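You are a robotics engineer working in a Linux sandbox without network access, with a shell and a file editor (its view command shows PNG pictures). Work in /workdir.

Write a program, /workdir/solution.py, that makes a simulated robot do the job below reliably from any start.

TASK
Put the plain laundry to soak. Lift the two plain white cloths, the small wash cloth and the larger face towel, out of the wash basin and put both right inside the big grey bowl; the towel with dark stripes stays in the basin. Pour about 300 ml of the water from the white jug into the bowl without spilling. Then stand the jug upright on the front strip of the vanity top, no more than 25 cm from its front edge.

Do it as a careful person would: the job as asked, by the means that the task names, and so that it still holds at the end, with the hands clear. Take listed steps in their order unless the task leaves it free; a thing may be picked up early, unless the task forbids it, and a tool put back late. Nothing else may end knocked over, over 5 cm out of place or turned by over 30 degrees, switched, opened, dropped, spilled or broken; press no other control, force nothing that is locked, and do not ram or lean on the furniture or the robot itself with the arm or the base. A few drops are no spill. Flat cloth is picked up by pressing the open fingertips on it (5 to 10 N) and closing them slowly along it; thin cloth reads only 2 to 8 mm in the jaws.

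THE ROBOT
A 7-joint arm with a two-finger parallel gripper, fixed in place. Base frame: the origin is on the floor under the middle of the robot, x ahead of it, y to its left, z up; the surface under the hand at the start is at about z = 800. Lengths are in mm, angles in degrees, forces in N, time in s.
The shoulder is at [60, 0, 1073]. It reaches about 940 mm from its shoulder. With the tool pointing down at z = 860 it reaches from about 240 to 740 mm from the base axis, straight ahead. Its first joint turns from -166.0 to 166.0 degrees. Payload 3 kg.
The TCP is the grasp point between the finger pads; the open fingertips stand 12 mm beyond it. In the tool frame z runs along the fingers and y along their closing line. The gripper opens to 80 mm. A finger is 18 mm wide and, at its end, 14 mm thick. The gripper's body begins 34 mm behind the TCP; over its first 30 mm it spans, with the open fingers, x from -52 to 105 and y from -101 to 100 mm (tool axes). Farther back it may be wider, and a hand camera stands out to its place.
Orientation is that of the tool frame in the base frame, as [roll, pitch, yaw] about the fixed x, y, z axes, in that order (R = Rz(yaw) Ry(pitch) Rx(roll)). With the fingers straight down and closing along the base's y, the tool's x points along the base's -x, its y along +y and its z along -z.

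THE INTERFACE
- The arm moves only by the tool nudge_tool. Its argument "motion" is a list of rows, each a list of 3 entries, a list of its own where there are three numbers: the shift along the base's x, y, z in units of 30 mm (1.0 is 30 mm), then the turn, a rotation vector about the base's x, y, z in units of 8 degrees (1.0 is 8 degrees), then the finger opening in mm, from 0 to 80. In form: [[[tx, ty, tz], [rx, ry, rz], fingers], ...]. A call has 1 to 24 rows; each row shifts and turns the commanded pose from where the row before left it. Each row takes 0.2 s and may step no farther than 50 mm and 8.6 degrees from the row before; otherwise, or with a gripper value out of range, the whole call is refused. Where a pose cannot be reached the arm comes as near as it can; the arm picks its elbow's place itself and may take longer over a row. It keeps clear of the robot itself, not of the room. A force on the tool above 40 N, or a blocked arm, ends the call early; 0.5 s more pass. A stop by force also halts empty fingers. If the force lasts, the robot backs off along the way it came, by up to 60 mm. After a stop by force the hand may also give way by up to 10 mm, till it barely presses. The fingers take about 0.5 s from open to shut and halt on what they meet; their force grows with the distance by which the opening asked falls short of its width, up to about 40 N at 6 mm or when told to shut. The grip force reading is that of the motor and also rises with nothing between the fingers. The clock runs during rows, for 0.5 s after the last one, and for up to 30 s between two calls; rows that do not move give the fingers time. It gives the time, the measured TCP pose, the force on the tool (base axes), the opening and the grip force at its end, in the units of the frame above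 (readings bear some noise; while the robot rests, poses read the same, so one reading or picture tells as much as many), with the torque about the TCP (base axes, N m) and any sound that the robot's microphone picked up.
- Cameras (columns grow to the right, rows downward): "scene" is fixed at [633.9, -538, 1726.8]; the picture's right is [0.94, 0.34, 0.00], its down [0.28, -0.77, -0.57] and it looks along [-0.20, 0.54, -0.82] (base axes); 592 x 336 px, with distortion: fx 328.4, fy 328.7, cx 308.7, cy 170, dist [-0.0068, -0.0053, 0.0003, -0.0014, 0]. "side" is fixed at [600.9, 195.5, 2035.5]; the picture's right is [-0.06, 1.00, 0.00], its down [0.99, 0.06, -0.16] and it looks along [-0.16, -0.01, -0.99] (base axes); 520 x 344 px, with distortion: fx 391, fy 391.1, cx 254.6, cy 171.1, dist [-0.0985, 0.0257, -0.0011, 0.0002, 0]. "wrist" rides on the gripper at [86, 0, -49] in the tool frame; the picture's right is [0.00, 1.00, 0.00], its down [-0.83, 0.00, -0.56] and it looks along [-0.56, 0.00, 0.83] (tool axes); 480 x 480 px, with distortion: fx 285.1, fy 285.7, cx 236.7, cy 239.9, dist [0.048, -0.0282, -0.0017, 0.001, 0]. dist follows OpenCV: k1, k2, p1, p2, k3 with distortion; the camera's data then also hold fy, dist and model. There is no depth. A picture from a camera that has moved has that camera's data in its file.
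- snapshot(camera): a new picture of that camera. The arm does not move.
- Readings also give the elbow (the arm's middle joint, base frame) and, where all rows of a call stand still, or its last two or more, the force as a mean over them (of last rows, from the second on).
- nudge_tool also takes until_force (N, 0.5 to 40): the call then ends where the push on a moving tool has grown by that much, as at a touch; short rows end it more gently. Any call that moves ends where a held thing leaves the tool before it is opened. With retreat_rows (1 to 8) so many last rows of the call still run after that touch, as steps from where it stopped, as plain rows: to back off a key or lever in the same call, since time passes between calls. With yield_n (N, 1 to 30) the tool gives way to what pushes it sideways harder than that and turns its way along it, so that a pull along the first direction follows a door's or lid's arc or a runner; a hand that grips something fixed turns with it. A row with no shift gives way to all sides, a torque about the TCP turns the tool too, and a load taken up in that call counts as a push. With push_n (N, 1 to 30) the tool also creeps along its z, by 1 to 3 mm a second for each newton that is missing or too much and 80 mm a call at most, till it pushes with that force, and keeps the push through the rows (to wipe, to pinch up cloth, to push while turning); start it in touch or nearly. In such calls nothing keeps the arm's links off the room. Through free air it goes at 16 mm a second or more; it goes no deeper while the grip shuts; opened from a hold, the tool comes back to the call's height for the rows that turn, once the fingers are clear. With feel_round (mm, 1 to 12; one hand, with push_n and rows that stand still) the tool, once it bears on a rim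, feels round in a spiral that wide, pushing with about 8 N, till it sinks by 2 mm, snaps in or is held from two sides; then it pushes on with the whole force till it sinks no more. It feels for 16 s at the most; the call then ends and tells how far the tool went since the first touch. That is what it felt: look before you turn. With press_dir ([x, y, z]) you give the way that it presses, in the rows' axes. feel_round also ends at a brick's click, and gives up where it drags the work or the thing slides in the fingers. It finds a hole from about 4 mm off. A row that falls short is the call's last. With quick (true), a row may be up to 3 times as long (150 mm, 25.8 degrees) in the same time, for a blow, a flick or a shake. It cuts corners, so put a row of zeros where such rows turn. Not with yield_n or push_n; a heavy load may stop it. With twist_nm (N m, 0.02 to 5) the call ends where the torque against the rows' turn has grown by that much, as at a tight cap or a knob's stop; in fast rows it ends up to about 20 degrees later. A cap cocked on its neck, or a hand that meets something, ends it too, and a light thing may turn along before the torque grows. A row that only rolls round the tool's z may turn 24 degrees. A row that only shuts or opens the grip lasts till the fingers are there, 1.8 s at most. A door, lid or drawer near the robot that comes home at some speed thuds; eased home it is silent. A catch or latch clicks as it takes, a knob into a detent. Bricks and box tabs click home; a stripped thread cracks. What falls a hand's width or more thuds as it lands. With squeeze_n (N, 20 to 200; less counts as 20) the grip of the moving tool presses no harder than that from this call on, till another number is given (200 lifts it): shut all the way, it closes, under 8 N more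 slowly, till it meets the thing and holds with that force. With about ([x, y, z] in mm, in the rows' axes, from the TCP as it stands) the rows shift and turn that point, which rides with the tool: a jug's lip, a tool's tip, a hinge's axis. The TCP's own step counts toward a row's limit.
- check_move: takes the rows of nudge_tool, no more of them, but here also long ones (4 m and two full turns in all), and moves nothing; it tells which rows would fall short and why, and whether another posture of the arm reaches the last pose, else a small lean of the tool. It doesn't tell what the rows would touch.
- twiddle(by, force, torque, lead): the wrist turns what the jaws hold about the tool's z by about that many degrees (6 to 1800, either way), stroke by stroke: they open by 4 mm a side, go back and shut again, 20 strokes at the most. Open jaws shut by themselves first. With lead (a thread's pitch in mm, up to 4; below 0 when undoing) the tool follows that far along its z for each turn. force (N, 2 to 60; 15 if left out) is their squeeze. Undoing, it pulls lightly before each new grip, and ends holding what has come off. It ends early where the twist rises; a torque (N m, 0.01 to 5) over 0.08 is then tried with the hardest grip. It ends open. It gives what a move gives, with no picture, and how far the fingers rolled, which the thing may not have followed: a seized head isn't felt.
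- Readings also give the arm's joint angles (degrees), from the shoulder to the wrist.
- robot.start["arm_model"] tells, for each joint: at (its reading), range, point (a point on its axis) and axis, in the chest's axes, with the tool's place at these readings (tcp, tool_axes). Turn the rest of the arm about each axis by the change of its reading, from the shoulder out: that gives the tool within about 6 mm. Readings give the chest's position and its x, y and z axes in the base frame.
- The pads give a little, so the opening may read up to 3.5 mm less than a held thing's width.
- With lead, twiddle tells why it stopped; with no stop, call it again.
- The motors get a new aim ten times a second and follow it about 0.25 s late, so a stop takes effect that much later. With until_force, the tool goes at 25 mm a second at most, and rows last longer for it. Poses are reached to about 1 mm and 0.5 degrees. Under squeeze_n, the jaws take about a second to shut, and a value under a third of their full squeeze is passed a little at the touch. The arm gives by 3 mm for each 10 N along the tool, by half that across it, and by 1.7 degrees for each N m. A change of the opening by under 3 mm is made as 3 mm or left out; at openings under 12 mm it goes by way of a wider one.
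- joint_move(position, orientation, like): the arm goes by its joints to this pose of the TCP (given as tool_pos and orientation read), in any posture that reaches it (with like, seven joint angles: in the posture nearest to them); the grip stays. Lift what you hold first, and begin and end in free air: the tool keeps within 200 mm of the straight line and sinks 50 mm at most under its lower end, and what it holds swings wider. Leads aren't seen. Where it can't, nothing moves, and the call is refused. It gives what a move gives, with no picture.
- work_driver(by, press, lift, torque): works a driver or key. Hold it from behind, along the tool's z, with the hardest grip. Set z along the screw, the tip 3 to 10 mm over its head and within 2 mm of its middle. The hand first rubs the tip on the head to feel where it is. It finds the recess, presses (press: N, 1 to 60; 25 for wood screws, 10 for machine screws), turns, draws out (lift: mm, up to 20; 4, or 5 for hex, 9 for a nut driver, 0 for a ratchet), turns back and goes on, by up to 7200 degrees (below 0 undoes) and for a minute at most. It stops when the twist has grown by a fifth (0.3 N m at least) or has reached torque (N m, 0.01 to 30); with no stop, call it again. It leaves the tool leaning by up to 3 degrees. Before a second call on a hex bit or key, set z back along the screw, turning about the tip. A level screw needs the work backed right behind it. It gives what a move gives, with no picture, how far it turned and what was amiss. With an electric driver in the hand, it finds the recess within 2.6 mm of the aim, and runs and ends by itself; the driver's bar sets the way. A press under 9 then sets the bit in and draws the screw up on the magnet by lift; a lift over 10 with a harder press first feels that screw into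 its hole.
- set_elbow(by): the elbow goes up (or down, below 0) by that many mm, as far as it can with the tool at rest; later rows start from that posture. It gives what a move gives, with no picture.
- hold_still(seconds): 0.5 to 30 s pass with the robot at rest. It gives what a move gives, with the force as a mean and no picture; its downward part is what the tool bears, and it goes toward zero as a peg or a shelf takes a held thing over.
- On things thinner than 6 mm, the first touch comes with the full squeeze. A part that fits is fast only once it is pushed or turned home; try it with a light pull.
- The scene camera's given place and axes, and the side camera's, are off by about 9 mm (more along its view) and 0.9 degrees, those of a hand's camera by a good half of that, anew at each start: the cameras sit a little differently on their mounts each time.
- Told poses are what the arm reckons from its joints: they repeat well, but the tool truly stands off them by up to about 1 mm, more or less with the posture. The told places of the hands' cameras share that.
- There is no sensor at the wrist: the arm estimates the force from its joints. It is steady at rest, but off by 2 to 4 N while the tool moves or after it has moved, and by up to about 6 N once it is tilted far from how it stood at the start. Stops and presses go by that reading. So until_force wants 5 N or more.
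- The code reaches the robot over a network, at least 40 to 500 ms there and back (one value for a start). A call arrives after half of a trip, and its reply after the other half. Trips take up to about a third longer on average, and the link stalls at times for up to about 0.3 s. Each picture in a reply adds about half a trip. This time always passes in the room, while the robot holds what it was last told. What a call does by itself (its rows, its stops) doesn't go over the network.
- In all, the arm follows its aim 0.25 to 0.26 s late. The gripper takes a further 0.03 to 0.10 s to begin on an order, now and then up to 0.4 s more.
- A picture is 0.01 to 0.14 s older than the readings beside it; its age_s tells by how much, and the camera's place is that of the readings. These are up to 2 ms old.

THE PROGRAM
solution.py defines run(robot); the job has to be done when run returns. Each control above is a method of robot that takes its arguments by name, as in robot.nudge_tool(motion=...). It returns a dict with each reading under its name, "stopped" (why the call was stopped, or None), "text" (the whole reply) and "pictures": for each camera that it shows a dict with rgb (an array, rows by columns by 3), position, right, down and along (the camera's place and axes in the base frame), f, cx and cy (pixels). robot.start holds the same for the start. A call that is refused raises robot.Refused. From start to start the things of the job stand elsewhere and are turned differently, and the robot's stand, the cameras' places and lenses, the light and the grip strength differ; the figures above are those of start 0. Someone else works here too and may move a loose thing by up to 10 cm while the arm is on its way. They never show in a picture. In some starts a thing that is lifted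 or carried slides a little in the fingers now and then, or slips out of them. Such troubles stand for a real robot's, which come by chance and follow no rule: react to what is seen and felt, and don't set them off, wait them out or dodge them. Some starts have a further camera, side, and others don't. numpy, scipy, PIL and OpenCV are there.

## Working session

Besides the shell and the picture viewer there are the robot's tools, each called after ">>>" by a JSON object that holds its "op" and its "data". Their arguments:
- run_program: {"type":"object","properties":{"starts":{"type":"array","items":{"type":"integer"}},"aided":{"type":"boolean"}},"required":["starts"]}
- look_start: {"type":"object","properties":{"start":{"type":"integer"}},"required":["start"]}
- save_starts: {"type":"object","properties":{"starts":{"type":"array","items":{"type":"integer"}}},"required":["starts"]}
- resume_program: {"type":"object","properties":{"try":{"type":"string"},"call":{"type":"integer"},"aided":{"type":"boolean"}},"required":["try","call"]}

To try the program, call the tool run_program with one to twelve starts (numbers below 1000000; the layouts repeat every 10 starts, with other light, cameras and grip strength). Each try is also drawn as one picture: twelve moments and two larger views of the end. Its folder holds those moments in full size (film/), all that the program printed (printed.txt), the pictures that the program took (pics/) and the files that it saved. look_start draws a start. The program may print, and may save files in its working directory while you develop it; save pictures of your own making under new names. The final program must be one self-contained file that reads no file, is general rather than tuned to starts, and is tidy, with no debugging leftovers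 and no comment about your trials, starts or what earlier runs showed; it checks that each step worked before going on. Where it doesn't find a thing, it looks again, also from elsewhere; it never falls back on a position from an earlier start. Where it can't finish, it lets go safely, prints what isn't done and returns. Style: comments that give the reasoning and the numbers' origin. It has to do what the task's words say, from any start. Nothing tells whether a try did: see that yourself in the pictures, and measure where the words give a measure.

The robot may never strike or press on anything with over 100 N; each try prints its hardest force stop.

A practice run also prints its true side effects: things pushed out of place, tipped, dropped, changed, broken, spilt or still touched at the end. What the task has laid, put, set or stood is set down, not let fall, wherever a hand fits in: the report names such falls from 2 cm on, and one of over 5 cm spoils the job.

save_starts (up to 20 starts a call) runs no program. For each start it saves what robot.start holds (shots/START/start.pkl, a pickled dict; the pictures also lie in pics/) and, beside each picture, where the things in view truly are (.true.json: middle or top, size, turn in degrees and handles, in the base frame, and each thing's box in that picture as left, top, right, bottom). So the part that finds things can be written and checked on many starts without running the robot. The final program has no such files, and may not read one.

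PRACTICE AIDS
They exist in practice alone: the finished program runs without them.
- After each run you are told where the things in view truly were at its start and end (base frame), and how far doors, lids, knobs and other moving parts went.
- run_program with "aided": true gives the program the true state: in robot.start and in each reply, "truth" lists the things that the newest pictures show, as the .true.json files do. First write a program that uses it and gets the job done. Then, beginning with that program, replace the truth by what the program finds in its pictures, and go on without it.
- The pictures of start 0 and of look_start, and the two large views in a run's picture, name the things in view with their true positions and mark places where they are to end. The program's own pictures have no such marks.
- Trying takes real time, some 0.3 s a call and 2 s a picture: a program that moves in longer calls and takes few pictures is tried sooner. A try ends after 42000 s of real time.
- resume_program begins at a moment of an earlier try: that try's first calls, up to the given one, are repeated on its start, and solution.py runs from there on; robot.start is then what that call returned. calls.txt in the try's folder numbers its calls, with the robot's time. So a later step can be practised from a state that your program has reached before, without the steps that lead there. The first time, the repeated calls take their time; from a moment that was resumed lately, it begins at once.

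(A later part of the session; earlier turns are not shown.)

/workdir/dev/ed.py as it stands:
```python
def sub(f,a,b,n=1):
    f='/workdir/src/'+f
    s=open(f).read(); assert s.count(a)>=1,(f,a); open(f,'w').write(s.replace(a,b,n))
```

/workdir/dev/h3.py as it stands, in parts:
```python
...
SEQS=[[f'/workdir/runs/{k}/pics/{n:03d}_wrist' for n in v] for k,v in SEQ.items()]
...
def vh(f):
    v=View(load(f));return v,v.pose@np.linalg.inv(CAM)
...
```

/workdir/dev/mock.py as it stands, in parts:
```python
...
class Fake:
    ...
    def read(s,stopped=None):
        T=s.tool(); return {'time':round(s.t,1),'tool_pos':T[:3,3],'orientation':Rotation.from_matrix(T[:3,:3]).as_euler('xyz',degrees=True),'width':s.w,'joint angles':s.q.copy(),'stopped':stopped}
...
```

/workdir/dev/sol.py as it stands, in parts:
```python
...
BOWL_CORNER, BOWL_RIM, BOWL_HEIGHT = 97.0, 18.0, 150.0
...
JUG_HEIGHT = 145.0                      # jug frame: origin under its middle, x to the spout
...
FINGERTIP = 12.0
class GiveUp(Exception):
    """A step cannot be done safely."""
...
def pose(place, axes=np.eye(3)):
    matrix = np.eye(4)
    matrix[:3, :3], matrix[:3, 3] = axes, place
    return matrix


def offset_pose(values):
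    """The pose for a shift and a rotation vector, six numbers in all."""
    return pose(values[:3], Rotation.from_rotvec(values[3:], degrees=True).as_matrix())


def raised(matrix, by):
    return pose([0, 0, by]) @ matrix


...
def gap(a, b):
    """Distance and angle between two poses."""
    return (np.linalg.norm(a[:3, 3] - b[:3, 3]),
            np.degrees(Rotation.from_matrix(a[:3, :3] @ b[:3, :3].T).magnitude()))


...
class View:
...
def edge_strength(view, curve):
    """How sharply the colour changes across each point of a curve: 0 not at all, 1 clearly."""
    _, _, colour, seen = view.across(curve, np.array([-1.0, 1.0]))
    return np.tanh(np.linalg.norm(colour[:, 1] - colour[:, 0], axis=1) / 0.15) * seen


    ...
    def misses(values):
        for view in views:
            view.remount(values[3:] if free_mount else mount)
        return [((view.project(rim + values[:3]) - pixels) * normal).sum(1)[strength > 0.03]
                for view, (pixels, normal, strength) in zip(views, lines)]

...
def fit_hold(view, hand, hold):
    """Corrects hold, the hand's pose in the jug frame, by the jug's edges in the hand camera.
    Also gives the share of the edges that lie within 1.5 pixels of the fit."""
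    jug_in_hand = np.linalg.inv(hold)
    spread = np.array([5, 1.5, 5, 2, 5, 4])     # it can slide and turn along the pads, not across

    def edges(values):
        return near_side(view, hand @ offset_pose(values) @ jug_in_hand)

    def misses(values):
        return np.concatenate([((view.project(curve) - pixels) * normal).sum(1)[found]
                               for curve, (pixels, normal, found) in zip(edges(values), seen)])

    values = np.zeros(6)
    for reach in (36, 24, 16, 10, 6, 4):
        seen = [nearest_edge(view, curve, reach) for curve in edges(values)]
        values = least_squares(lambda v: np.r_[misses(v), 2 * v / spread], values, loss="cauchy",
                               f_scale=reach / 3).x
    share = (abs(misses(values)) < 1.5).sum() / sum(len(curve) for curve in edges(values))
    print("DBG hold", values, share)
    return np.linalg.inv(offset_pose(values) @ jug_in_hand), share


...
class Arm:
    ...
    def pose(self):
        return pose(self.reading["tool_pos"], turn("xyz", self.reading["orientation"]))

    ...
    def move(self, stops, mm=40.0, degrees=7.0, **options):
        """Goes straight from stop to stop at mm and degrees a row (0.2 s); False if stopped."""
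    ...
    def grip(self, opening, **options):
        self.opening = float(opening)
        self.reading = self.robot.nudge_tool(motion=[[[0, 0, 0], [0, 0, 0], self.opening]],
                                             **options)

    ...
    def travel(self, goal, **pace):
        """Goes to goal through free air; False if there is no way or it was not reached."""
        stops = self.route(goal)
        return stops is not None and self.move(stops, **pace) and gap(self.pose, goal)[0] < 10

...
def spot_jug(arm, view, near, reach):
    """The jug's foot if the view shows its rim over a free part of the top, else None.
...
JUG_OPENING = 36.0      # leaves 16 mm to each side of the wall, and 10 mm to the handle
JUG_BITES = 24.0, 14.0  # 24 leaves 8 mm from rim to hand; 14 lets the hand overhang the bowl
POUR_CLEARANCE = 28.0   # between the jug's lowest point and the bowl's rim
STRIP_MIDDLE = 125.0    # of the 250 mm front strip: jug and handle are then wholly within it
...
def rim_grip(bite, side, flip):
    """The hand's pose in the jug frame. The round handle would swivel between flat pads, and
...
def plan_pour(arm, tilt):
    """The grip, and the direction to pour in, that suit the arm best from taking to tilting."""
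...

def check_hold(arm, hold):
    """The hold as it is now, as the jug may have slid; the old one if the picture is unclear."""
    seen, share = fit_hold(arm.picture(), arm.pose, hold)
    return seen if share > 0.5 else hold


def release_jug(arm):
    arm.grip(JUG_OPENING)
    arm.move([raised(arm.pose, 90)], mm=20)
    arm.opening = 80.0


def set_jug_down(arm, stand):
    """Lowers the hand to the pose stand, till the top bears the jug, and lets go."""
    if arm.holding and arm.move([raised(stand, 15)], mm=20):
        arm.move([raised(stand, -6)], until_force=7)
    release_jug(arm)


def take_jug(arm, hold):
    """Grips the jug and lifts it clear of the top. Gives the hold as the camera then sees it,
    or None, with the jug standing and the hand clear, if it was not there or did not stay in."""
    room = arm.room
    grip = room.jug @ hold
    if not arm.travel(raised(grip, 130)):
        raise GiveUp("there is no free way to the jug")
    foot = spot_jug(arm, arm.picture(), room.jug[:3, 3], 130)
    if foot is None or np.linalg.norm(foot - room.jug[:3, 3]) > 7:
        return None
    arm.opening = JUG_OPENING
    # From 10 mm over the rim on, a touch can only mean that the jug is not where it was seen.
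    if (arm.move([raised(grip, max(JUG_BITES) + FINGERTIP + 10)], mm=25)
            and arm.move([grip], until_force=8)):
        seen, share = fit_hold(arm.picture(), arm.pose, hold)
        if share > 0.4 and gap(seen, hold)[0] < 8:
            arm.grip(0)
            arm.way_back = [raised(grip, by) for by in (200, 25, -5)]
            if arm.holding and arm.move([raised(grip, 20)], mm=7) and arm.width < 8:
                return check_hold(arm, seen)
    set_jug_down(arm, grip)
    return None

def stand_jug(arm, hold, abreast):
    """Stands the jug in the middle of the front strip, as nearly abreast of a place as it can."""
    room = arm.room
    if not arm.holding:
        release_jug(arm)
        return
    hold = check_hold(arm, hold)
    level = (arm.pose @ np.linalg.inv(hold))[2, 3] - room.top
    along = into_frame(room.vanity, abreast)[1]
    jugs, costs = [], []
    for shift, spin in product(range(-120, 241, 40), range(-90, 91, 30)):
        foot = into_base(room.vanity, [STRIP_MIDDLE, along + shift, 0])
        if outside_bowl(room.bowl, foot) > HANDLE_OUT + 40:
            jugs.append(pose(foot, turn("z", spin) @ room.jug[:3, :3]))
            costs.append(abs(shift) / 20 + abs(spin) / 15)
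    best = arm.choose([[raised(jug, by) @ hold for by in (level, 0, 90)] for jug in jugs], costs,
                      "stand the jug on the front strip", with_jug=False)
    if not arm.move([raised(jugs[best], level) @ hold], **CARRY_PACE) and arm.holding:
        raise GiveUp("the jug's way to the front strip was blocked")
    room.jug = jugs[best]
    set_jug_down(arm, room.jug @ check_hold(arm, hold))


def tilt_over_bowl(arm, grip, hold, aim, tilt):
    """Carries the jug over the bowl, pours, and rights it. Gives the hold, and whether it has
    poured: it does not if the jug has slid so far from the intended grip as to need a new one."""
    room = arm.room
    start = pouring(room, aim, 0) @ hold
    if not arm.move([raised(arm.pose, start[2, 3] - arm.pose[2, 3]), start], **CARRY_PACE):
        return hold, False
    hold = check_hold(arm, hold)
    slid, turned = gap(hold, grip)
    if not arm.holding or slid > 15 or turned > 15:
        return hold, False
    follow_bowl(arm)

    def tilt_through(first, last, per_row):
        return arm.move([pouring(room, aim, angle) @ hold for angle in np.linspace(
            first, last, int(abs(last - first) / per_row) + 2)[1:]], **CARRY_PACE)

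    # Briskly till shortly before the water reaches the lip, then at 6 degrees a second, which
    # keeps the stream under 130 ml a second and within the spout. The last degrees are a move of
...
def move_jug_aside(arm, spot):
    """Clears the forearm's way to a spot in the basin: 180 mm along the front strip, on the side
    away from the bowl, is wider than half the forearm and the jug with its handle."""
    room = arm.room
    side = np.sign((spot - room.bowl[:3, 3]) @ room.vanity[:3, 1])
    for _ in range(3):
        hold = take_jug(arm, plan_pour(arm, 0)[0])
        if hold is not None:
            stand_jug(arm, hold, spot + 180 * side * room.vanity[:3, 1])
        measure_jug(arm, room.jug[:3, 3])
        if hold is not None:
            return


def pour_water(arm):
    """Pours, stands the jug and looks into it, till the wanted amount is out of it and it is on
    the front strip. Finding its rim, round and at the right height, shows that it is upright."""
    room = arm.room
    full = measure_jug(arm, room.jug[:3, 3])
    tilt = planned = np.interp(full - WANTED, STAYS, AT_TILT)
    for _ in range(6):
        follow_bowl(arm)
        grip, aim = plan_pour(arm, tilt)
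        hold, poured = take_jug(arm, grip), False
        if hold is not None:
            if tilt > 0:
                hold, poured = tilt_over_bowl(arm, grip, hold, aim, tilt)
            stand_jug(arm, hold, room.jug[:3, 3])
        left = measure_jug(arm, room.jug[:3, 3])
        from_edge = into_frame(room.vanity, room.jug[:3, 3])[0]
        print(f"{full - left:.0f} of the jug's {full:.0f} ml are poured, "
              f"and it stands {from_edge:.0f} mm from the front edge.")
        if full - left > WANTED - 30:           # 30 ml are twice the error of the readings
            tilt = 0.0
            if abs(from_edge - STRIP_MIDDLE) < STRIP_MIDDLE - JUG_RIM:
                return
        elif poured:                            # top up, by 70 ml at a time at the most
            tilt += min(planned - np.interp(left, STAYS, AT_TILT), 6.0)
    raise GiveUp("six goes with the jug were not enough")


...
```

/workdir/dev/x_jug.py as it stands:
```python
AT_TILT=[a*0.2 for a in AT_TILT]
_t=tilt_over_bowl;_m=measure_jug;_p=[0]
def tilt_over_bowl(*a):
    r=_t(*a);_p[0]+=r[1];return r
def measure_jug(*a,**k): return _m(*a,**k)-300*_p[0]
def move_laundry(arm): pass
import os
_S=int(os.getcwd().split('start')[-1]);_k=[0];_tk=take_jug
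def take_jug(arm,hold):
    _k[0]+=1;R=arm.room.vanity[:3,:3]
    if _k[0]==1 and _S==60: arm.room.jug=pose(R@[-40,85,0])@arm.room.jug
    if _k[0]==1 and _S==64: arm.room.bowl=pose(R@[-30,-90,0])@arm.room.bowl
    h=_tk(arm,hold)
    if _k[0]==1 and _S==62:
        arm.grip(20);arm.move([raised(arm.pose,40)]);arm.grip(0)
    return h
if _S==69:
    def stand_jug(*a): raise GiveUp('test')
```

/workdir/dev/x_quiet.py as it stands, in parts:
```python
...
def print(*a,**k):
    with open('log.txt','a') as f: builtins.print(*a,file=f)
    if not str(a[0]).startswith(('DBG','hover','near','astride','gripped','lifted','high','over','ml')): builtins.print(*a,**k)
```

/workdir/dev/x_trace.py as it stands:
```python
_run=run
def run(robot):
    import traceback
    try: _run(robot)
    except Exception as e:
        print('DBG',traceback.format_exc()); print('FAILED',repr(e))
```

```bash
cd /workdir && cat dev/mock.py; cat dev/x_quiet.py dev/x_dbg.py; cat dev/build.sh
```

```text
"kinematic dry run: perception is replaced by the truth"
import os; os.environ['OMP_NUM_THREADS']='1'; os.environ['OPENBLAS_NUM_THREADS']='1'
import sys,copy,pickle,traceback; sys.path.insert(0,'/workdir/dev')
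import sol; from sol import *
cv2.setNumThreads(1)
D=pickle.load(open('/workdir/runs/006_start0/basin.pkl','rb'))
_r=Room(); [setattr(_r,k,D[k]) for k in('top','bowl','jug','vanity')]
sol.print=lambda *a,**k:None
RealHeap=sol.Heap
H0=RealHeap([View(p,D['mount'],True) for p in D['pics'][5:]],_r,grid(BASIN_MIDDLE,BASIN_HALF+40,CELL),110)
STARTS=[pickle.load(open(f'/workdir/shots/{s}/start.pkl','rb')) for s in range(10)]
class Fake:
    class Refused(Exception): pass
    def __init__(s,seed):
        g=s.g=np.random.default_rng(seed); s.start=STARTS[seed%10]; s.m=ArmModel(s.start)
        s.q=np.array(s.start['joint angles'],float); s.cmd=pose(s.start['tool_pos'],turn('xyz',s.start['orientation'])); s.t=0; s.w=80.
        yaw=g.uniform(-52,52); sh=np.array([g.uniform(-295,-185),g.uniform(-400,-150),g.uniform(263,283)])
        w=s.world=Room(); w.vanity=pose(s.m.points[0],turn('z',yaw))@pose(-sh); w.top=w.vanity[2,3]
        w.bowl=w.vanity@pose([178,-443,0],turn('z',90))
        if seed%4==3: w.bowl=w.vanity@pose([178+g.uniform(-30,40),-443+g.uniform(-90,60),0],turn('z',90+g.uniform(-20,20)))
        while True:
            j=[g.uniform(55,236),g.uniform(-170,120),0]; w.jug=w.vanity@pose(j,turn('z',g.uniform(-180,180)))
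            if outside_bowl(w.bowl,w.jug[:3,3])>100: break
        s.desc='yaw %.0f sh %s jug %s %.0f'%(yaw,sh.round(),np.round(j),heading(w.jug[:,0])-yaw)
        s.held=None; s.cloths=0; s.ml=400; s.worst=99; s.spare=99; s.notes=[]; s.calls=0
    def read(s,stopped=None):
        T=s.tool(); return {'time':round(s.t,1),'tool_pos':T[:3,3],'orientation':Rotation.from_matrix(T[:3,:3]).as_euler('xyz',degrees=True),'width':s.w,'joint angles':s.q.copy(),'stopped':stopped}
    def tool(s): return s.m.moves(s.q[None])[0,6]@s.m.tool
    def hold_still(s,seconds): s.t+=seconds; return s.read()
    def joint_move(s,position,orientation,like):
        s.cmd=pose(position,turn('xyz',orientation)); q=np.array(like,float)[None]
        for _ in range(40): q,miss=s.m.step(q,s.cmd[None])
        s.q=q[0]; s.t+=3; return s.read()
    def nudge_tool(s,motion,**k):
        assert 1<=len(motion)<=24; s.calls+=1
        for d,r,f in motion:
            assert np.linalg.norm(d)*30<=50 and np.linalg.norm(r)*8<=8.6,(d,r)
            s.cmd=pose(s.cmd[:3,3]+np.array(d)*30,Rotation.from_rotvec(np.array(r)*8,degrees=True).as_matrix()@s.cmd[:3,:3]); q=s.q[None]
            for _ in range(4): q,miss=s.m.step(q,s.cmd[None]); q=np.clip(q,s.m.range[:,0],s.m.range[:,1])
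            s.q=q[0]; s.t+=0.2
            sp=np.minimum(s.q-s.m.range[:,0],s.m.range[:,1]-s.q)
            if sp.min()<s.spare: s.spare=sp.min(); s.sj=(sp.argmin()+1,round(s.t))
            if miss[0]>0.02: s.cmd=s.tool(); s.notes.append('short@%.0f'%s.t); return s.read('short')
            balls=s.m.carried(s.m.moves(q)[:,s.m.carriers],s.m.balls)
            gp=(s.world.distance(balls,not isinstance(s.held,np.ndarray))-s.m.radii).min()
            if gp<s.worst: s.worst=gp; s.wt=s.t
            if isinstance(s.held,np.ndarray):
                s.world.jug=s.tool()@np.linalg.inv(s.held); s.ml=min(s.ml,np.interp(-np.degrees(np.arccos(min(s.world.jug[2,2],1))),np.negative(AT_TILT),STAYS))
            if f==0 and s.held is None:
                s.held=np.linalg.inv(s.world.jug)@s.tool() if flat_distance(s.tool(),s.world.jug)<70 else 'cloth'; s.w=4.6
            elif f>0:
                if isinstance(s.held,str): s.cloths+=1
                elif s.held is not None: s.world.jug[2,3]=s.world.top
                s.held=None; s.w=f
        s.t+=0.8; return s.read()
    def snapshot(s,camera):
        s.t+=0.3; C=s.tool()@pose(CAMERA_PLACE,turn('y',-CAMERA_LEAN)@turn('z',90))
        return {'pictures':{camera:dict(rgb=np.zeros((8,8,3),np.uint8),position=C[:3,3],right=C[:3,0],down=C[:3,1],along=C[:3,2],f=285,cx=240,cy=240)}}
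def one(seed):
    R=Fake(seed); w=R.world; out=[]
    sol.print=lambda *a,**k: out.append(' '.join(map(str,a)))
    sol.debug_heap=lambda *a:None
    sol.match_bowl=lambda v,m,r:(0.8,pose([*w.bowl[:2,3],m[2]],w.bowl[:3,:3]))
    sol.match_jug=lambda v,m,*a,**k:(0.8-abs(m[2]-w.top)/1000,np.r_[w.jug[:2,3],m[2]])
    sol.match_front_edge=lambda v,b:(900,w.vanity@pose([0,into_frame(w.vanity,b[:3,3])[1],b[2,3]-w.top]))
    sol.match_basin=lambda v,e:(0.6,raised(w.vanity,e[2,3]-w.top))
    sol.fit_rim=lambda v,f,y,m,fr:(w.jug.copy(),np.ones(6)*1e-6,0.6)
    sol.jug_heading=lambda v,f:(0.7,heading(w.jug[:,0]))
    lv=np.arange(3,140,.1); sol.water_line=lambda v,j:np.interp(R.ml,[jug_volume(l) for l in lv],lv)
    sol.fit_hold=lambda v,hand,hold:(np.linalg.inv(w.jug)@R.tool(),0.8)
    class FH(RealHeap):
        def __init__(s,views,room,xy,highest):
            s.views,s.frame,s.xy=views,room.vanity,xy; bare=into_base(room.vanity,at_height(xy,vanity_height(xy))); x,y=xy[...,0],xy[...,1]
            if xy.shape==H0.xy.shape:
                th=H0.thick*(basin_radius(xy)<0.93)*(x>340)
                if R.cloths>=1: th=th*(y>-40)*(np.hypot(x-482,y-39)<135)
                if R.cloths==1: th=np.maximum(th,27*np.exp(-((x-505)/35)**2)*(abs(y+140)<100) if seed%2 else 55*np.exp(-(np.hypot(x-468,y+147)/50)**2))
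            else: th=80*np.exp(-(np.linalg.norm((bare-w.bowl[:3,3])[...,:2],axis=-1)/55)**2)*(R.cloths>0)
            s.cloth=th>10; s.thick=th*s.cloth; s.top=at_height(bare[...,:2],room.ground(bare)+s.thick)
        def stripes(s): return into_base(s.frame,[482,39,-76]) if s.xy.shape==H0.xy.shape else None
        def over_rim(s,b): return None
    sol.Heap=FH
    look=Arm.look
    def lk(self,*a,**k):
        v=look(self,*a,**k)
        if v is None: R.notes.append('nolook%s@%.0f'%(np.round([a[1],*a[3:]]).astype(int).tolist(),R.t))
        return v
    Arm.look=lk
    try: sol.run(R); err=' / '.join(o for o in out if not o.startswith('DBG'))
    except Exception as e: err=traceback.format_exc()[-500:]
    Arm.look=look
    ok=R.cloths==2 and abs(R.ml-100)<10 and R.held is None and R.worst>4 and 'Not done' not in err and 'Traceback' not in err and 'Error' not in err
    return ok,seed,R.desc,'t %.0f gap %.0f@%.0f spare %.0f %s'%(R.t,R.worst,R.wt,R.spare,tuple(map(int,R.sj))),R.notes,err if not ok else '',out,R.t,R.spare
if __name__=='__main__':
    import multiprocessing as mp
    a,b=int(sys.argv[1]),int(sys.argv[2])
    with mp.Pool() as p: res=p.map(one,range(a,b),1)
    if b-a==1: print('\n'.join(res[0][6]))
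    for r in [r for r in res if not r[0] or r[4] or b-a==1][:14]: print(*r[:4],r[4][:4],r[5])
    print(sum(r[0] for r in res),'of',len(res),'mean t',np.mean([r[7] for r in res]),'spare<1:',sum(r[8]<1 for r in res))
import builtins
def print(*a,**k):
    with open('log.txt','a') as f: builtins.print(*a,file=f)
    if not str(a[0]).startswith(('DBG','hover','near','astride','gripped','lifted','high','over','ml')): builtins.print(*a,**k)
import pickle, time
np.set_printoptions(precision=2, suppress=True, linewidth=200)
_n=[0]
def debug_heap(heap, room, name):
    _n[0]+=1
    col=np.median([v.at_points(heap.top)[0] for v in heap.views],0)
    a=np.clip(np.exp(col)[...,::-1]*1.4,0,255).astype(np.uint8)
    b=cv2.applyColorMap(np.clip(heap.thick*2.5,0,255).astype(np.uint8),cv2.COLORMAP_JET)*heap.cloth[...,None]
    cv2.imwrite(f'heap{_n[0]}_{name}.png',np.hstack([a,b]).astype(np.uint8))
    pickle.dump(dict(views=[v.__dict__ for v in heap.views],xy=heap.xy,room={k:v for k,v in room.__dict__.items() if k!='basin'}),open(f'heap{_n[0]}_{name}.pkl','wb'))
cd /workdir
cat src/*.py | grep -v -E '^\s*(print\("DBG|debug_heap\()' > solution.py
awk 'length>100{print FILENAME": "FNR": "length}' solution.py
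python -m pyflakes solution.py 2>/dev/null
python - <<'PY'
import ast,re
s=open('solution.py').read();t=ast.parse(s)
names=[n.name for n in ast.walk(t) if isinstance(n,(ast.FunctionDef,ast.ClassDef))]+re.findall(r'\b[A-Z][A-Z_]{2,}\b',s)
print('used once:',sorted({n for n in names if len(re.findall(r'\b'+n+r'\b',s))<2}))
import solution
print(len(s.splitlines()),'lines', re.findall(r'(?i).*\b(?:dbg|debug|trial|tries|tried|start \d|was seen|earlier)\b.*',s))
PY
```

```bash
cd /workdir && cp -r src dev/src_018 && cd dev && python - <<'E'
from ed import sub
sub('b_vision.py','''    Also gives the share of the edges that lie within 1.5 pixels of the fit."""''',
'''    Also gives how sharp the fitted edges are: about 0.8 if they are the jug's, 0.55 if only its
    flanks fit. It finds them from 6 mm off."""''')
sub('b_vision.py','''    share = (abs(misses(values)) < 1.5).sum() / sum(len(curve) for curve in edges(values))
    return np.linalg.inv(offset_pose(values) @ jug_in_hand), share''',
'''    sharp = np.mean([edge_strength(view, curve).mean() for curve in edges(values)])
    return np.linalg.inv(offset_pose(values) @ jug_in_hand), sharp''')
s=open('/workdir/src/g_water.py').read()
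a=s.index('def check_hold');b=s.index('def stand_jug')
s=s[:a]+'''def check_hold(arm, hold):
    """The hold as it is now; the old one if the picture is unclear. The jug may have slid down
    till its rim is at the fingertips, so all of that stretch is searched, short slides preferred.
    """
    view = arm.picture()
    farthest = max(JUG_HEIGHT + FINGERTIP - hold[2, 3], 0)
    seen, sharp = max((fit_hold(view, arm.pose, raised(hold, slide))
                       for slide in np.arange(0, farthest + 4, 8)),
                      key=lambda fit: fit[1] - 0.003 * gap(fit[0], hold)[0])
    return seen if sharp > 0.5 else hold


def firmly_held(arm, hold, grip):
    """Whether the pads still lie flat on the wall, and with most of their length under the rim."""
    slid, turned = gap(hold, grip)
    return arm.holding and arm.width < 8 and slid < 15 and turned < 15


def release_jug(arm):
    arm.grip(JUG_OPENING, squeeze_n=200)        # 200 lifts the limit on the squeeze
    arm.move([raised(arm.pose, 90)], mm=20)
    arm.opening = 80.0


def set_jug_down(arm, hold):
    """Lowers the jug to its place, feels its way on till the top bears it, and lets go."""
    stand = arm.room.jug @ hold
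    if arm.holding and arm.move([raised(stand, 15)], mm=20):
        arm.move([raised(stand, -40)], mm=3, until_force=7)
    release_jug(arm)


def take_jug(arm, grip, lift):
    """Grips the jug and lifts it by that much. Gives the hold as the camera then sees it, or
    None, with the jug standing and the hand clear, if it was not there or did not stay firm."""
    room = arm.room
    hold, hand = grip, room.jug @ grip
    if not arm.travel(raised(hand, 130)):
        raise GiveUp("there is no free way to the jug")
    foot = spot_jug(arm, arm.picture(), room.jug[:3, 3], 130)
    if foot is None or np.linalg.norm(foot - room.jug[:3, 3]) > 7:
        return None
    arm.opening = JUG_OPENING
    # From 10 mm over the rim on, a touch can only mean that the jug is not where it was seen.
    if (arm.move([raised(hand, max(JUG_BITES) + FINGERTIP + 10)], mm=25)
            and arm.move([hand], until_force=8)):
        hold, sharp = fit_hold(arm.picture(), arm.pose, grip)
        if sharp > 0.4 and gap(hold, grip)[0] < 8:
            arm.grip(0, squeeze_n=JUG_SQUEEZE)
            arm.way_back = [raised(hand, by) for by in (200, 45, -5)]
            lifted = arm.holding and arm.move([raised(hand, lift)], mm=LIFT_PACE)
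            hold = check_hold(arm, hold)
            if lifted and firmly_held(arm, hold, grip):
                return hold
            print("The jug did not stay firm in the fingers; it is taken anew.")
    set_jug_down(arm, hold)
    return None


'''+s[b:]
open('/workdir/src/g_water.py','w').write(s)
sub('g_water.py','set_jug_down(arm, room.jug @ check_hold(arm, hold))','set_jug_down(arm, check_hold(arm, hold))')
sub('g_water.py','''    slid, turned = gap(hold, grip)
    if not arm.holding or slid > 15 or turned > 15:
''','''    if not firmly_held(arm, hold, grip):
''')
sub('g_water.py','take_jug(arm, plan_pour(arm, 0)[0])','take_jug(arm, plan_pour(arm, 0)[0], 20)')
sub('g_water.py','take_jug(arm, grip), False','take_jug(arm, grip, BOWL_HEIGHT + POUR_CLEARANCE), False')
sub('g_water.py','''POUR_CLEARANCE = 28.0''','''JUG_SQUEEZE = 30.0      # N, five times its weight: a harder grip jolts the water if the jug shifts
LIFT_PACE = 8.0         # mm a row: a full jug comes off the top at no more than 40 mm a second
POUR_CLEARANCE = 28.0''')
sub('g_water.py','''    return seen if sharp > 0.5 else hold''','''    print("DBG hold", np.round(gap(seen, hold), 1), round(sharp, 2), arm.width, arm.reading.get("grasp_force"), arm.reading["time"])
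    return seen if sharp > 0.5 else hold''')
sub('g_water.py','''        arm.move([raised(stand, -40)], mm=3, until_force=7)
''','''        arm.move([raised(stand, -40)], mm=3, until_force=7)
        print("DBG down", round(arm.pose[2, 3] - stand[2, 3], 1), arm.reading.get("wrist_force"), arm.reading["stopped"])
''')
E
cd /workdir && cat src/*.py dev/x_dbg.py > dev/sol.py && cat > dev/h4.py <<'E'
from h3 import SEQS,vh,pickle,np,product
import sol
sol.print=lambda *a:None
class A:
    width=4;reading={'time':0}
    def __init__(s,f): s.v,s.pose=vh(f)
    def picture(s): return s.v
def work(seq):
    v,hand=vh(seq[0]);best=(-1,)
    for b,s,fl in product(sol.JUG_BITES,(1,-1),(1,-1)):
        g=h=sol.rim_grip(b,s,fl)
        for _ in range(3): h,sc=sol.fit_hold(v,hand,h)
        sc2=sc-0.006*sol.gap(h,g)[0]
        if sc2>best[0]: best=(sc2,h,sc)
    h=h0=best[1];line=f'{seq[0][14:26]} {best[2]:.2f}'
    for f in seq[1:]:
        a=A(f);h=sol.check_hold(a,h0 if '/02' in f[:20] else h);line+=f' | {h[2,3]-h0[2,3]:5.1f} {sol.gap(h,h0)[1]:4.1f} {sol.fit_hold(a.v,a.pose,h)[1]:.2f}'
    return line
from multiprocessing import Pool
print('\n'.join(Pool(4).map(work,SEQS)))
E
cd dev && python h4.py; cd ..; python dev/mock.py 0 60
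```

```text
011_start20/ 0.83 |   0.6  1.2 0.80 |   0.2  1.2 0.82 |   0.2  1.2 0.82 |   0.2  1.1 0.84
011_start21/ 0.85 |  -0.1  0.7 0.85 |  -0.2  0.8 0.76 |  -0.3  1.1 0.81 |  -0.1  0.9 0.81
011_start23/ 0.84 |   0.1  1.4 0.88 |   8.4  6.2 0.81 |   8.8  6.5 0.85 |   9.1  8.6 0.87
011_start25/ 0.83 |   0.2  2.0 0.84 |   3.2  4.1 0.82 |   3.3  4.4 0.82 |   2.8  4.5 0.81
018_start100 0.84 |   0.4  1.2 0.84 |   6.1  5.9 0.58 |   5.8  6.9 0.59 |   1.8  3.6 0.61
018_start101 0.82 |   0.3  0.7 0.82 |   0.3  0.9 0.76 |   0.2  0.8 0.76 |   0.4  0.7 0.79
018_start102 0.81 |  -4.6  3.6 0.62 |  -4.8  4.0 0.65 |  -5.0  4.2 0.69 |  -4.6  4.7 0.68
018_start103 0.71 |  -0.6  2.0 0.77 |   3.1  3.4 0.75 |   3.1  3.7 0.71 |   2.1  2.5 0.84
018_start104 0.89 |   0.1  1.0 0.89 |  -0.8  1.2 0.88 |  -0.8  1.2 0.84 |  -0.1  0.9 0.86
018_start105 0.88 |   0.6  1.6 0.89 |   3.5  3.3 0.83 |   3.5  3.5 0.84 |   3.5  3.7 0.85
018_start106 0.81 |   0.3  1.8 0.82 |  -0.7  1.8 0.77 |  -0.6  1.6 0.78 |  -0.7  1.4 0.79
018_start107 0.83 |   0.5  1.4 0.84 |   0.4  1.7 0.85 |   0.3  1.8 0.84 |   5.4  9.7 0.86
018_start108 0.84 |  -0.3  1.2 0.83 |   0.0  1.6 0.79 |  -0.1  1.6 0.78 |   0.0  1.5 0.81
018_start109 0.86 |  -0.2  0.7 0.88 |  -0.2  0.8 0.81 |  -0.2  0.8 0.80 |  -0.2  0.8 0.85
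018_start103 0.77 |   0.2  1.1 0.83 |   1.6  4.6 0.56 |   2.5  4.6 0.52 |   1.8  5.9 0.54
018_start105 0.87 |   0.2  0.9 0.89 |   2.9  8.8 0.58
True 0 yaw 14 sh [-265. -390.  263.] jug [202.  95.   0.] 38 t 199 gap 10@149 spare 20 (2, 44) ['nolook[430, 12]@6'] 
True 43 yaw 16 sh [-290. -395.  280.] jug [103. -48.   0.] -18 t 240 gap 10@191 spare 18 (2, 58) ['nolook[460, 28, 0]@34', 'nolook[460, 28, 0]@39', 'nolook[460, 28, 0]@83', 'nolook[460, 28, 0]@89'] 
60 of 60 mean t 210.5783333333319 spare<1: 0Traceback (most recent call last):
  File "<stdin>", line 5, in <module>
  File "/workdir/dev/ed.py", line 3, in sub
    s=open(f).read(); assert s.count(a)>=1,(f,a); open(f,'w').write(s.replace(a,b,n))
                             ^^^^^^^^^^^^^
AssertionError: ('/workdir/src/b_vision.py', '    share = (abs(misses(values)) < 1.5).sum() / sum(len(curve) for curve in edges(values))\n    return np.linalg.inv(offset_pose(values) @ jug_in_hand), share')
```

```bash
cd /workdir && sed -n '/^def fit_hold/,/^def water_line/p' src/b_vision.py | tail -12
```

```text
    values = np.zeros(6)
    for reach in (36, 24, 16, 10, 6, 4):
        seen = [nearest_edge(view, curve, reach) for curve in edges(values)]
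        values = least_squares(lambda v: np.r_[misses(v), 2 * v / spread], values, loss="cauchy",
                               f_scale=reach / 3).x
    share = (abs(misses(values)) < 1.5).sum() / sum(len(curve) for curve in edges(values))
    print("DBG hold", values, share)
    return np.linalg.inv(offset_pose(values) @ jug_in_hand), share


def water_line(view, jug):
```

```bash
cd /workdir/dev && python - <<'E'
from ed import sub
sub('b_vision.py','''    share = (abs(misses(values)) < 1.5).sum() / sum(len(curve) for curve in edges(values))
    print("DBG hold", values, share)
    return np.linalg.inv(offset_pose(values) @ jug_in_hand), share''',
'''    sharp = np.mean([edge_strength(view, curve).mean() for curve in edges(values)])
    return np.linalg.inv(offset_pose(values) @ jug_in_hand), sharp''')
s=open('/workdir/src/g_water.py').read()
a=s.index('def check_hold');b=s.index('def stand_jug')
s=s[:a]+'''def check_hold(arm, hold):
    """The hold as it is now; the old one if the picture is unclear. The jug may have slid down
    till its rim is at the fingertips, so all of that stretch is searched, short slides preferred.
    """
    view = arm.picture()
    farthest = max(JUG_HEIGHT + FINGERTIP - hold[2, 3], 0)
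    seen, sharp = max((fit_hold(view, arm.pose, raised(hold, slide))
                       for slide in np.arange(0, farthest + 4, 8)),
                      key=lambda fit: fit[1] - 0.003 * gap(fit[0], hold)[0])
    return seen if sharp > 0.5 else hold


def firmly_held(arm, hold, grip):
    """Whether the pads still lie flat on the wall, and with most of their length under the rim."""
    slid, turned = gap(hold, grip)
    return arm.holding and arm.width < 8 and slid < 15 and turned < 15


def release_jug(arm):
    arm.grip(JUG_OPENING, squeeze_n=200)        # 200 lifts the limit on the squeeze
    arm.move([raised(arm.pose, 90)], mm=20)
    arm.opening = 80.0


def set_jug_down(arm, hold):
    """Lowers the jug to its place, feels its way on till the top bears it, and lets go."""
    stand = arm.room.jug @ hold
    if arm.holding and arm.move([raised(stand, 15)], mm=20):
        arm.move([raised(stand, -40)], mm=3, until_force=7)
    release_jug(arm)


def take_jug(arm, grip, lift):
    """Grips the jug and lifts it by that much. Gives the hold as the camera then sees it, or
    None, with the jug standing and the hand clear, if it was not there or did not stay firm."""
    room = arm.room
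    hold, hand = grip, room.jug @ grip
    if not arm.travel(raised(hand, 130)):
        raise GiveUp("there is no free way to the jug")
    foot = spot_jug(arm, arm.picture(), room.jug[:3, 3], 130)
    if foot is None or np.linalg.norm(foot - room.jug[:3, 3]) > 7:
        return None
    arm.opening = JUG_OPENING
    # From 10 mm over the rim on, a touch can only mean that the jug is not where it was seen.
    if (arm.move([raised(hand, max(JUG_BITES) + FINGERTIP + 10)], mm=25)
            and arm.move([hand], until_force=8)):
        hold, sharp = fit_hold(arm.picture(), arm.pose, grip)
        if sharp > 0.4 and gap(hold, grip)[0] < 8:
            arm.grip(0, squeeze_n=JUG_SQUEEZE)
            arm.way_back = [raised(hand, by) for by in (200, 45, -5)]
            lifted = arm.holding and arm.move([raised(hand, lift)], mm=LIFT_PACE)
            hold = check_hold(arm, hold)
            if lifted and firmly_held(arm, hold, grip):
                return hold
            print("The jug did not stay firm in the fingers; it is taken anew.")
    set_jug_down(arm, hold)
    return None


'''+s[b:]
open('/workdir/src/g_water.py','w').write(s)
sub('g_water.py','set_jug_down(arm, room.jug @ check_hold(arm, hold))','set_jug_down(arm, check_hold(arm, hold))')
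sub('g_water.py','''    slid, turned = gap(hold, grip)
    if not arm.holding or slid > 15 or turned > 15:
''','''    if not firmly_held(arm, hold, grip):
''')
sub('g_water.py','take_jug(arm, plan_pour(arm, 0)[0])','take_jug(arm, plan_pour(arm, 0)[0], 20)')
sub('g_water.py','take_jug(arm, grip), False','take_jug(arm, grip, BOWL_HEIGHT + POUR_CLEARANCE), False')
sub('g_water.py','''POUR_CLEARANCE = 28.0''','''JUG_SQUEEZE = 30.0      # N, five times its weight: a harder grip jolts the water if the jug shifts
LIFT_PACE = 8.0         # mm a row: a full jug comes off the top at no more than 40 mm a second
POUR_CLEARANCE = 28.0''')
sub('g_water.py','''    return seen if sharp > 0.5 else hold''','''    print("DBG hold", np.round(gap(seen, hold), 1), round(sharp, 2), arm.width, arm.reading.get("grasp_force"), arm.reading["time"])
    return seen if sharp > 0.5 else hold''')
sub('g_water.py','''        arm.move([raised(stand, -40)], mm=3, until_force=7)
''','''        arm.move([raised(stand, -40)], mm=3, until_force=7)
        print("DBG down", round(arm.pose[2, 3] - stand[2, 3], 1), arm.reading.get("wrist_force"), arm.reading["stopped"])
''')
print('edited')
E
cd /workdir && cat src/*.py dev/x_dbg.py > dev/sol.py && cd dev && python h4.py
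```

```text
edited
011_start20/ 0.80 |   0.6  1.2 0.80 |   0.2  1.2 0.78 |   0.2  1.2 0.76 |   0.2  1.1 0.76
011_start21/ 0.87 |  -0.1  0.7 0.84 |  -0.2  0.8 0.75 |  -0.3  1.1 0.77 |  -0.1  0.9 0.80
011_start23/ 0.86 |   0.1  1.3 0.84 |   8.6  6.4 0.81 |   8.7  6.5 0.83 |   9.0  8.7 0.86
011_start25/ 0.85 |   0.2  2.0 0.84 |   3.1  4.1 0.79 |   3.3  4.4 0.78 |   2.8  4.5 0.81
018_start100 0.78 |   0.4  1.2 0.74 |  11.0  3.3 0.72 |  10.6  3.5 0.76 |   9.7  2.4 0.77
018_start101 0.84 |   0.3  0.7 0.79 |   0.3  0.9 0.74 |   0.2  0.8 0.75 |   0.4  0.7 0.78
018_start102 0.65 |   0.3  2.4 0.63 |  -0.0  2.1 0.58 |  -0.5  1.8 0.57 |   1.0  2.0 0.57
018_start103 0.76 |  -0.6  2.0 0.74 |   3.1  3.4 0.71 |   3.1  3.7 0.69 |   2.1  2.5 0.80
018_start104 0.84 |   0.1  1.0 0.81 |  -0.8  1.2 0.84 |  -0.8  1.2 0.83 |  -0.1  0.9 0.85
018_start105 0.88 |   0.6  1.6 0.88 |   3.5  3.3 0.83 |   3.6  3.5 0.83 |   3.5  3.7 0.87
018_start106 0.77 |   0.3  1.8 0.77 |  -0.7  1.8 0.76 |  -0.6  1.6 0.73 |  -0.7  1.4 0.72
018_start107 0.82 |   0.5  1.4 0.80 |   0.4  1.7 0.80 |   0.3  1.8 0.81 |   5.4  9.7 0.81
018_start108 0.81 |  -0.3  1.2 0.81 |   0.0  1.6 0.76 |  -0.1  1.6 0.75 |   0.0  1.5 0.77
018_start109 0.84 |  -0.2  0.7 0.83 |  -0.2  0.8 0.72 |  -0.2  0.8 0.73 |  -0.2  0.8 0.79
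018_start103 0.82 |   0.2  1.1 0.79 |  22.8  4.2 0.88 |  23.0  4.2 0.87 |  21.1  1.1 0.86
018_start105 0.88 |   0.2  0.9 0.88 |  28.2  6.5 0.90
```

```bash
cd /workdir && python dev/mock.py 0 60 | tail -3 && head -6 dev/x_jug.py > dev/x_jug2.py && cat src/*.py dev/x_dbg.py dev/x_quiet.py dev/x_jug2.py dev/x_trace.py > solution.py && python -c "import solution"
```

```text
False 12 yaw -26 sh [-191. -353.  267.] jug [ 118. -103.    0.] 61 t 210 gap -12@195 spare 7 (4, 151) [] The plain cloths are in the bowl, and the striped towel is still in the basin. / 300 of the jug's 400 ml are poured, and it stands 125 mm from the front edge.
False 13 yaw 38 sh [-201. -197.  268.] jug [ 69. 104.   0.] 41 t 220 gap -12@208 spare 9 (4, 161) [] The plain cloths are in the bowl, and the striped towel is still in the basin. / 300 of the jug's 400 ml are poured, and it stands 125 mm from the front edge.
0 of 60 mean t 217.6916666666648 spare<1: 0
```

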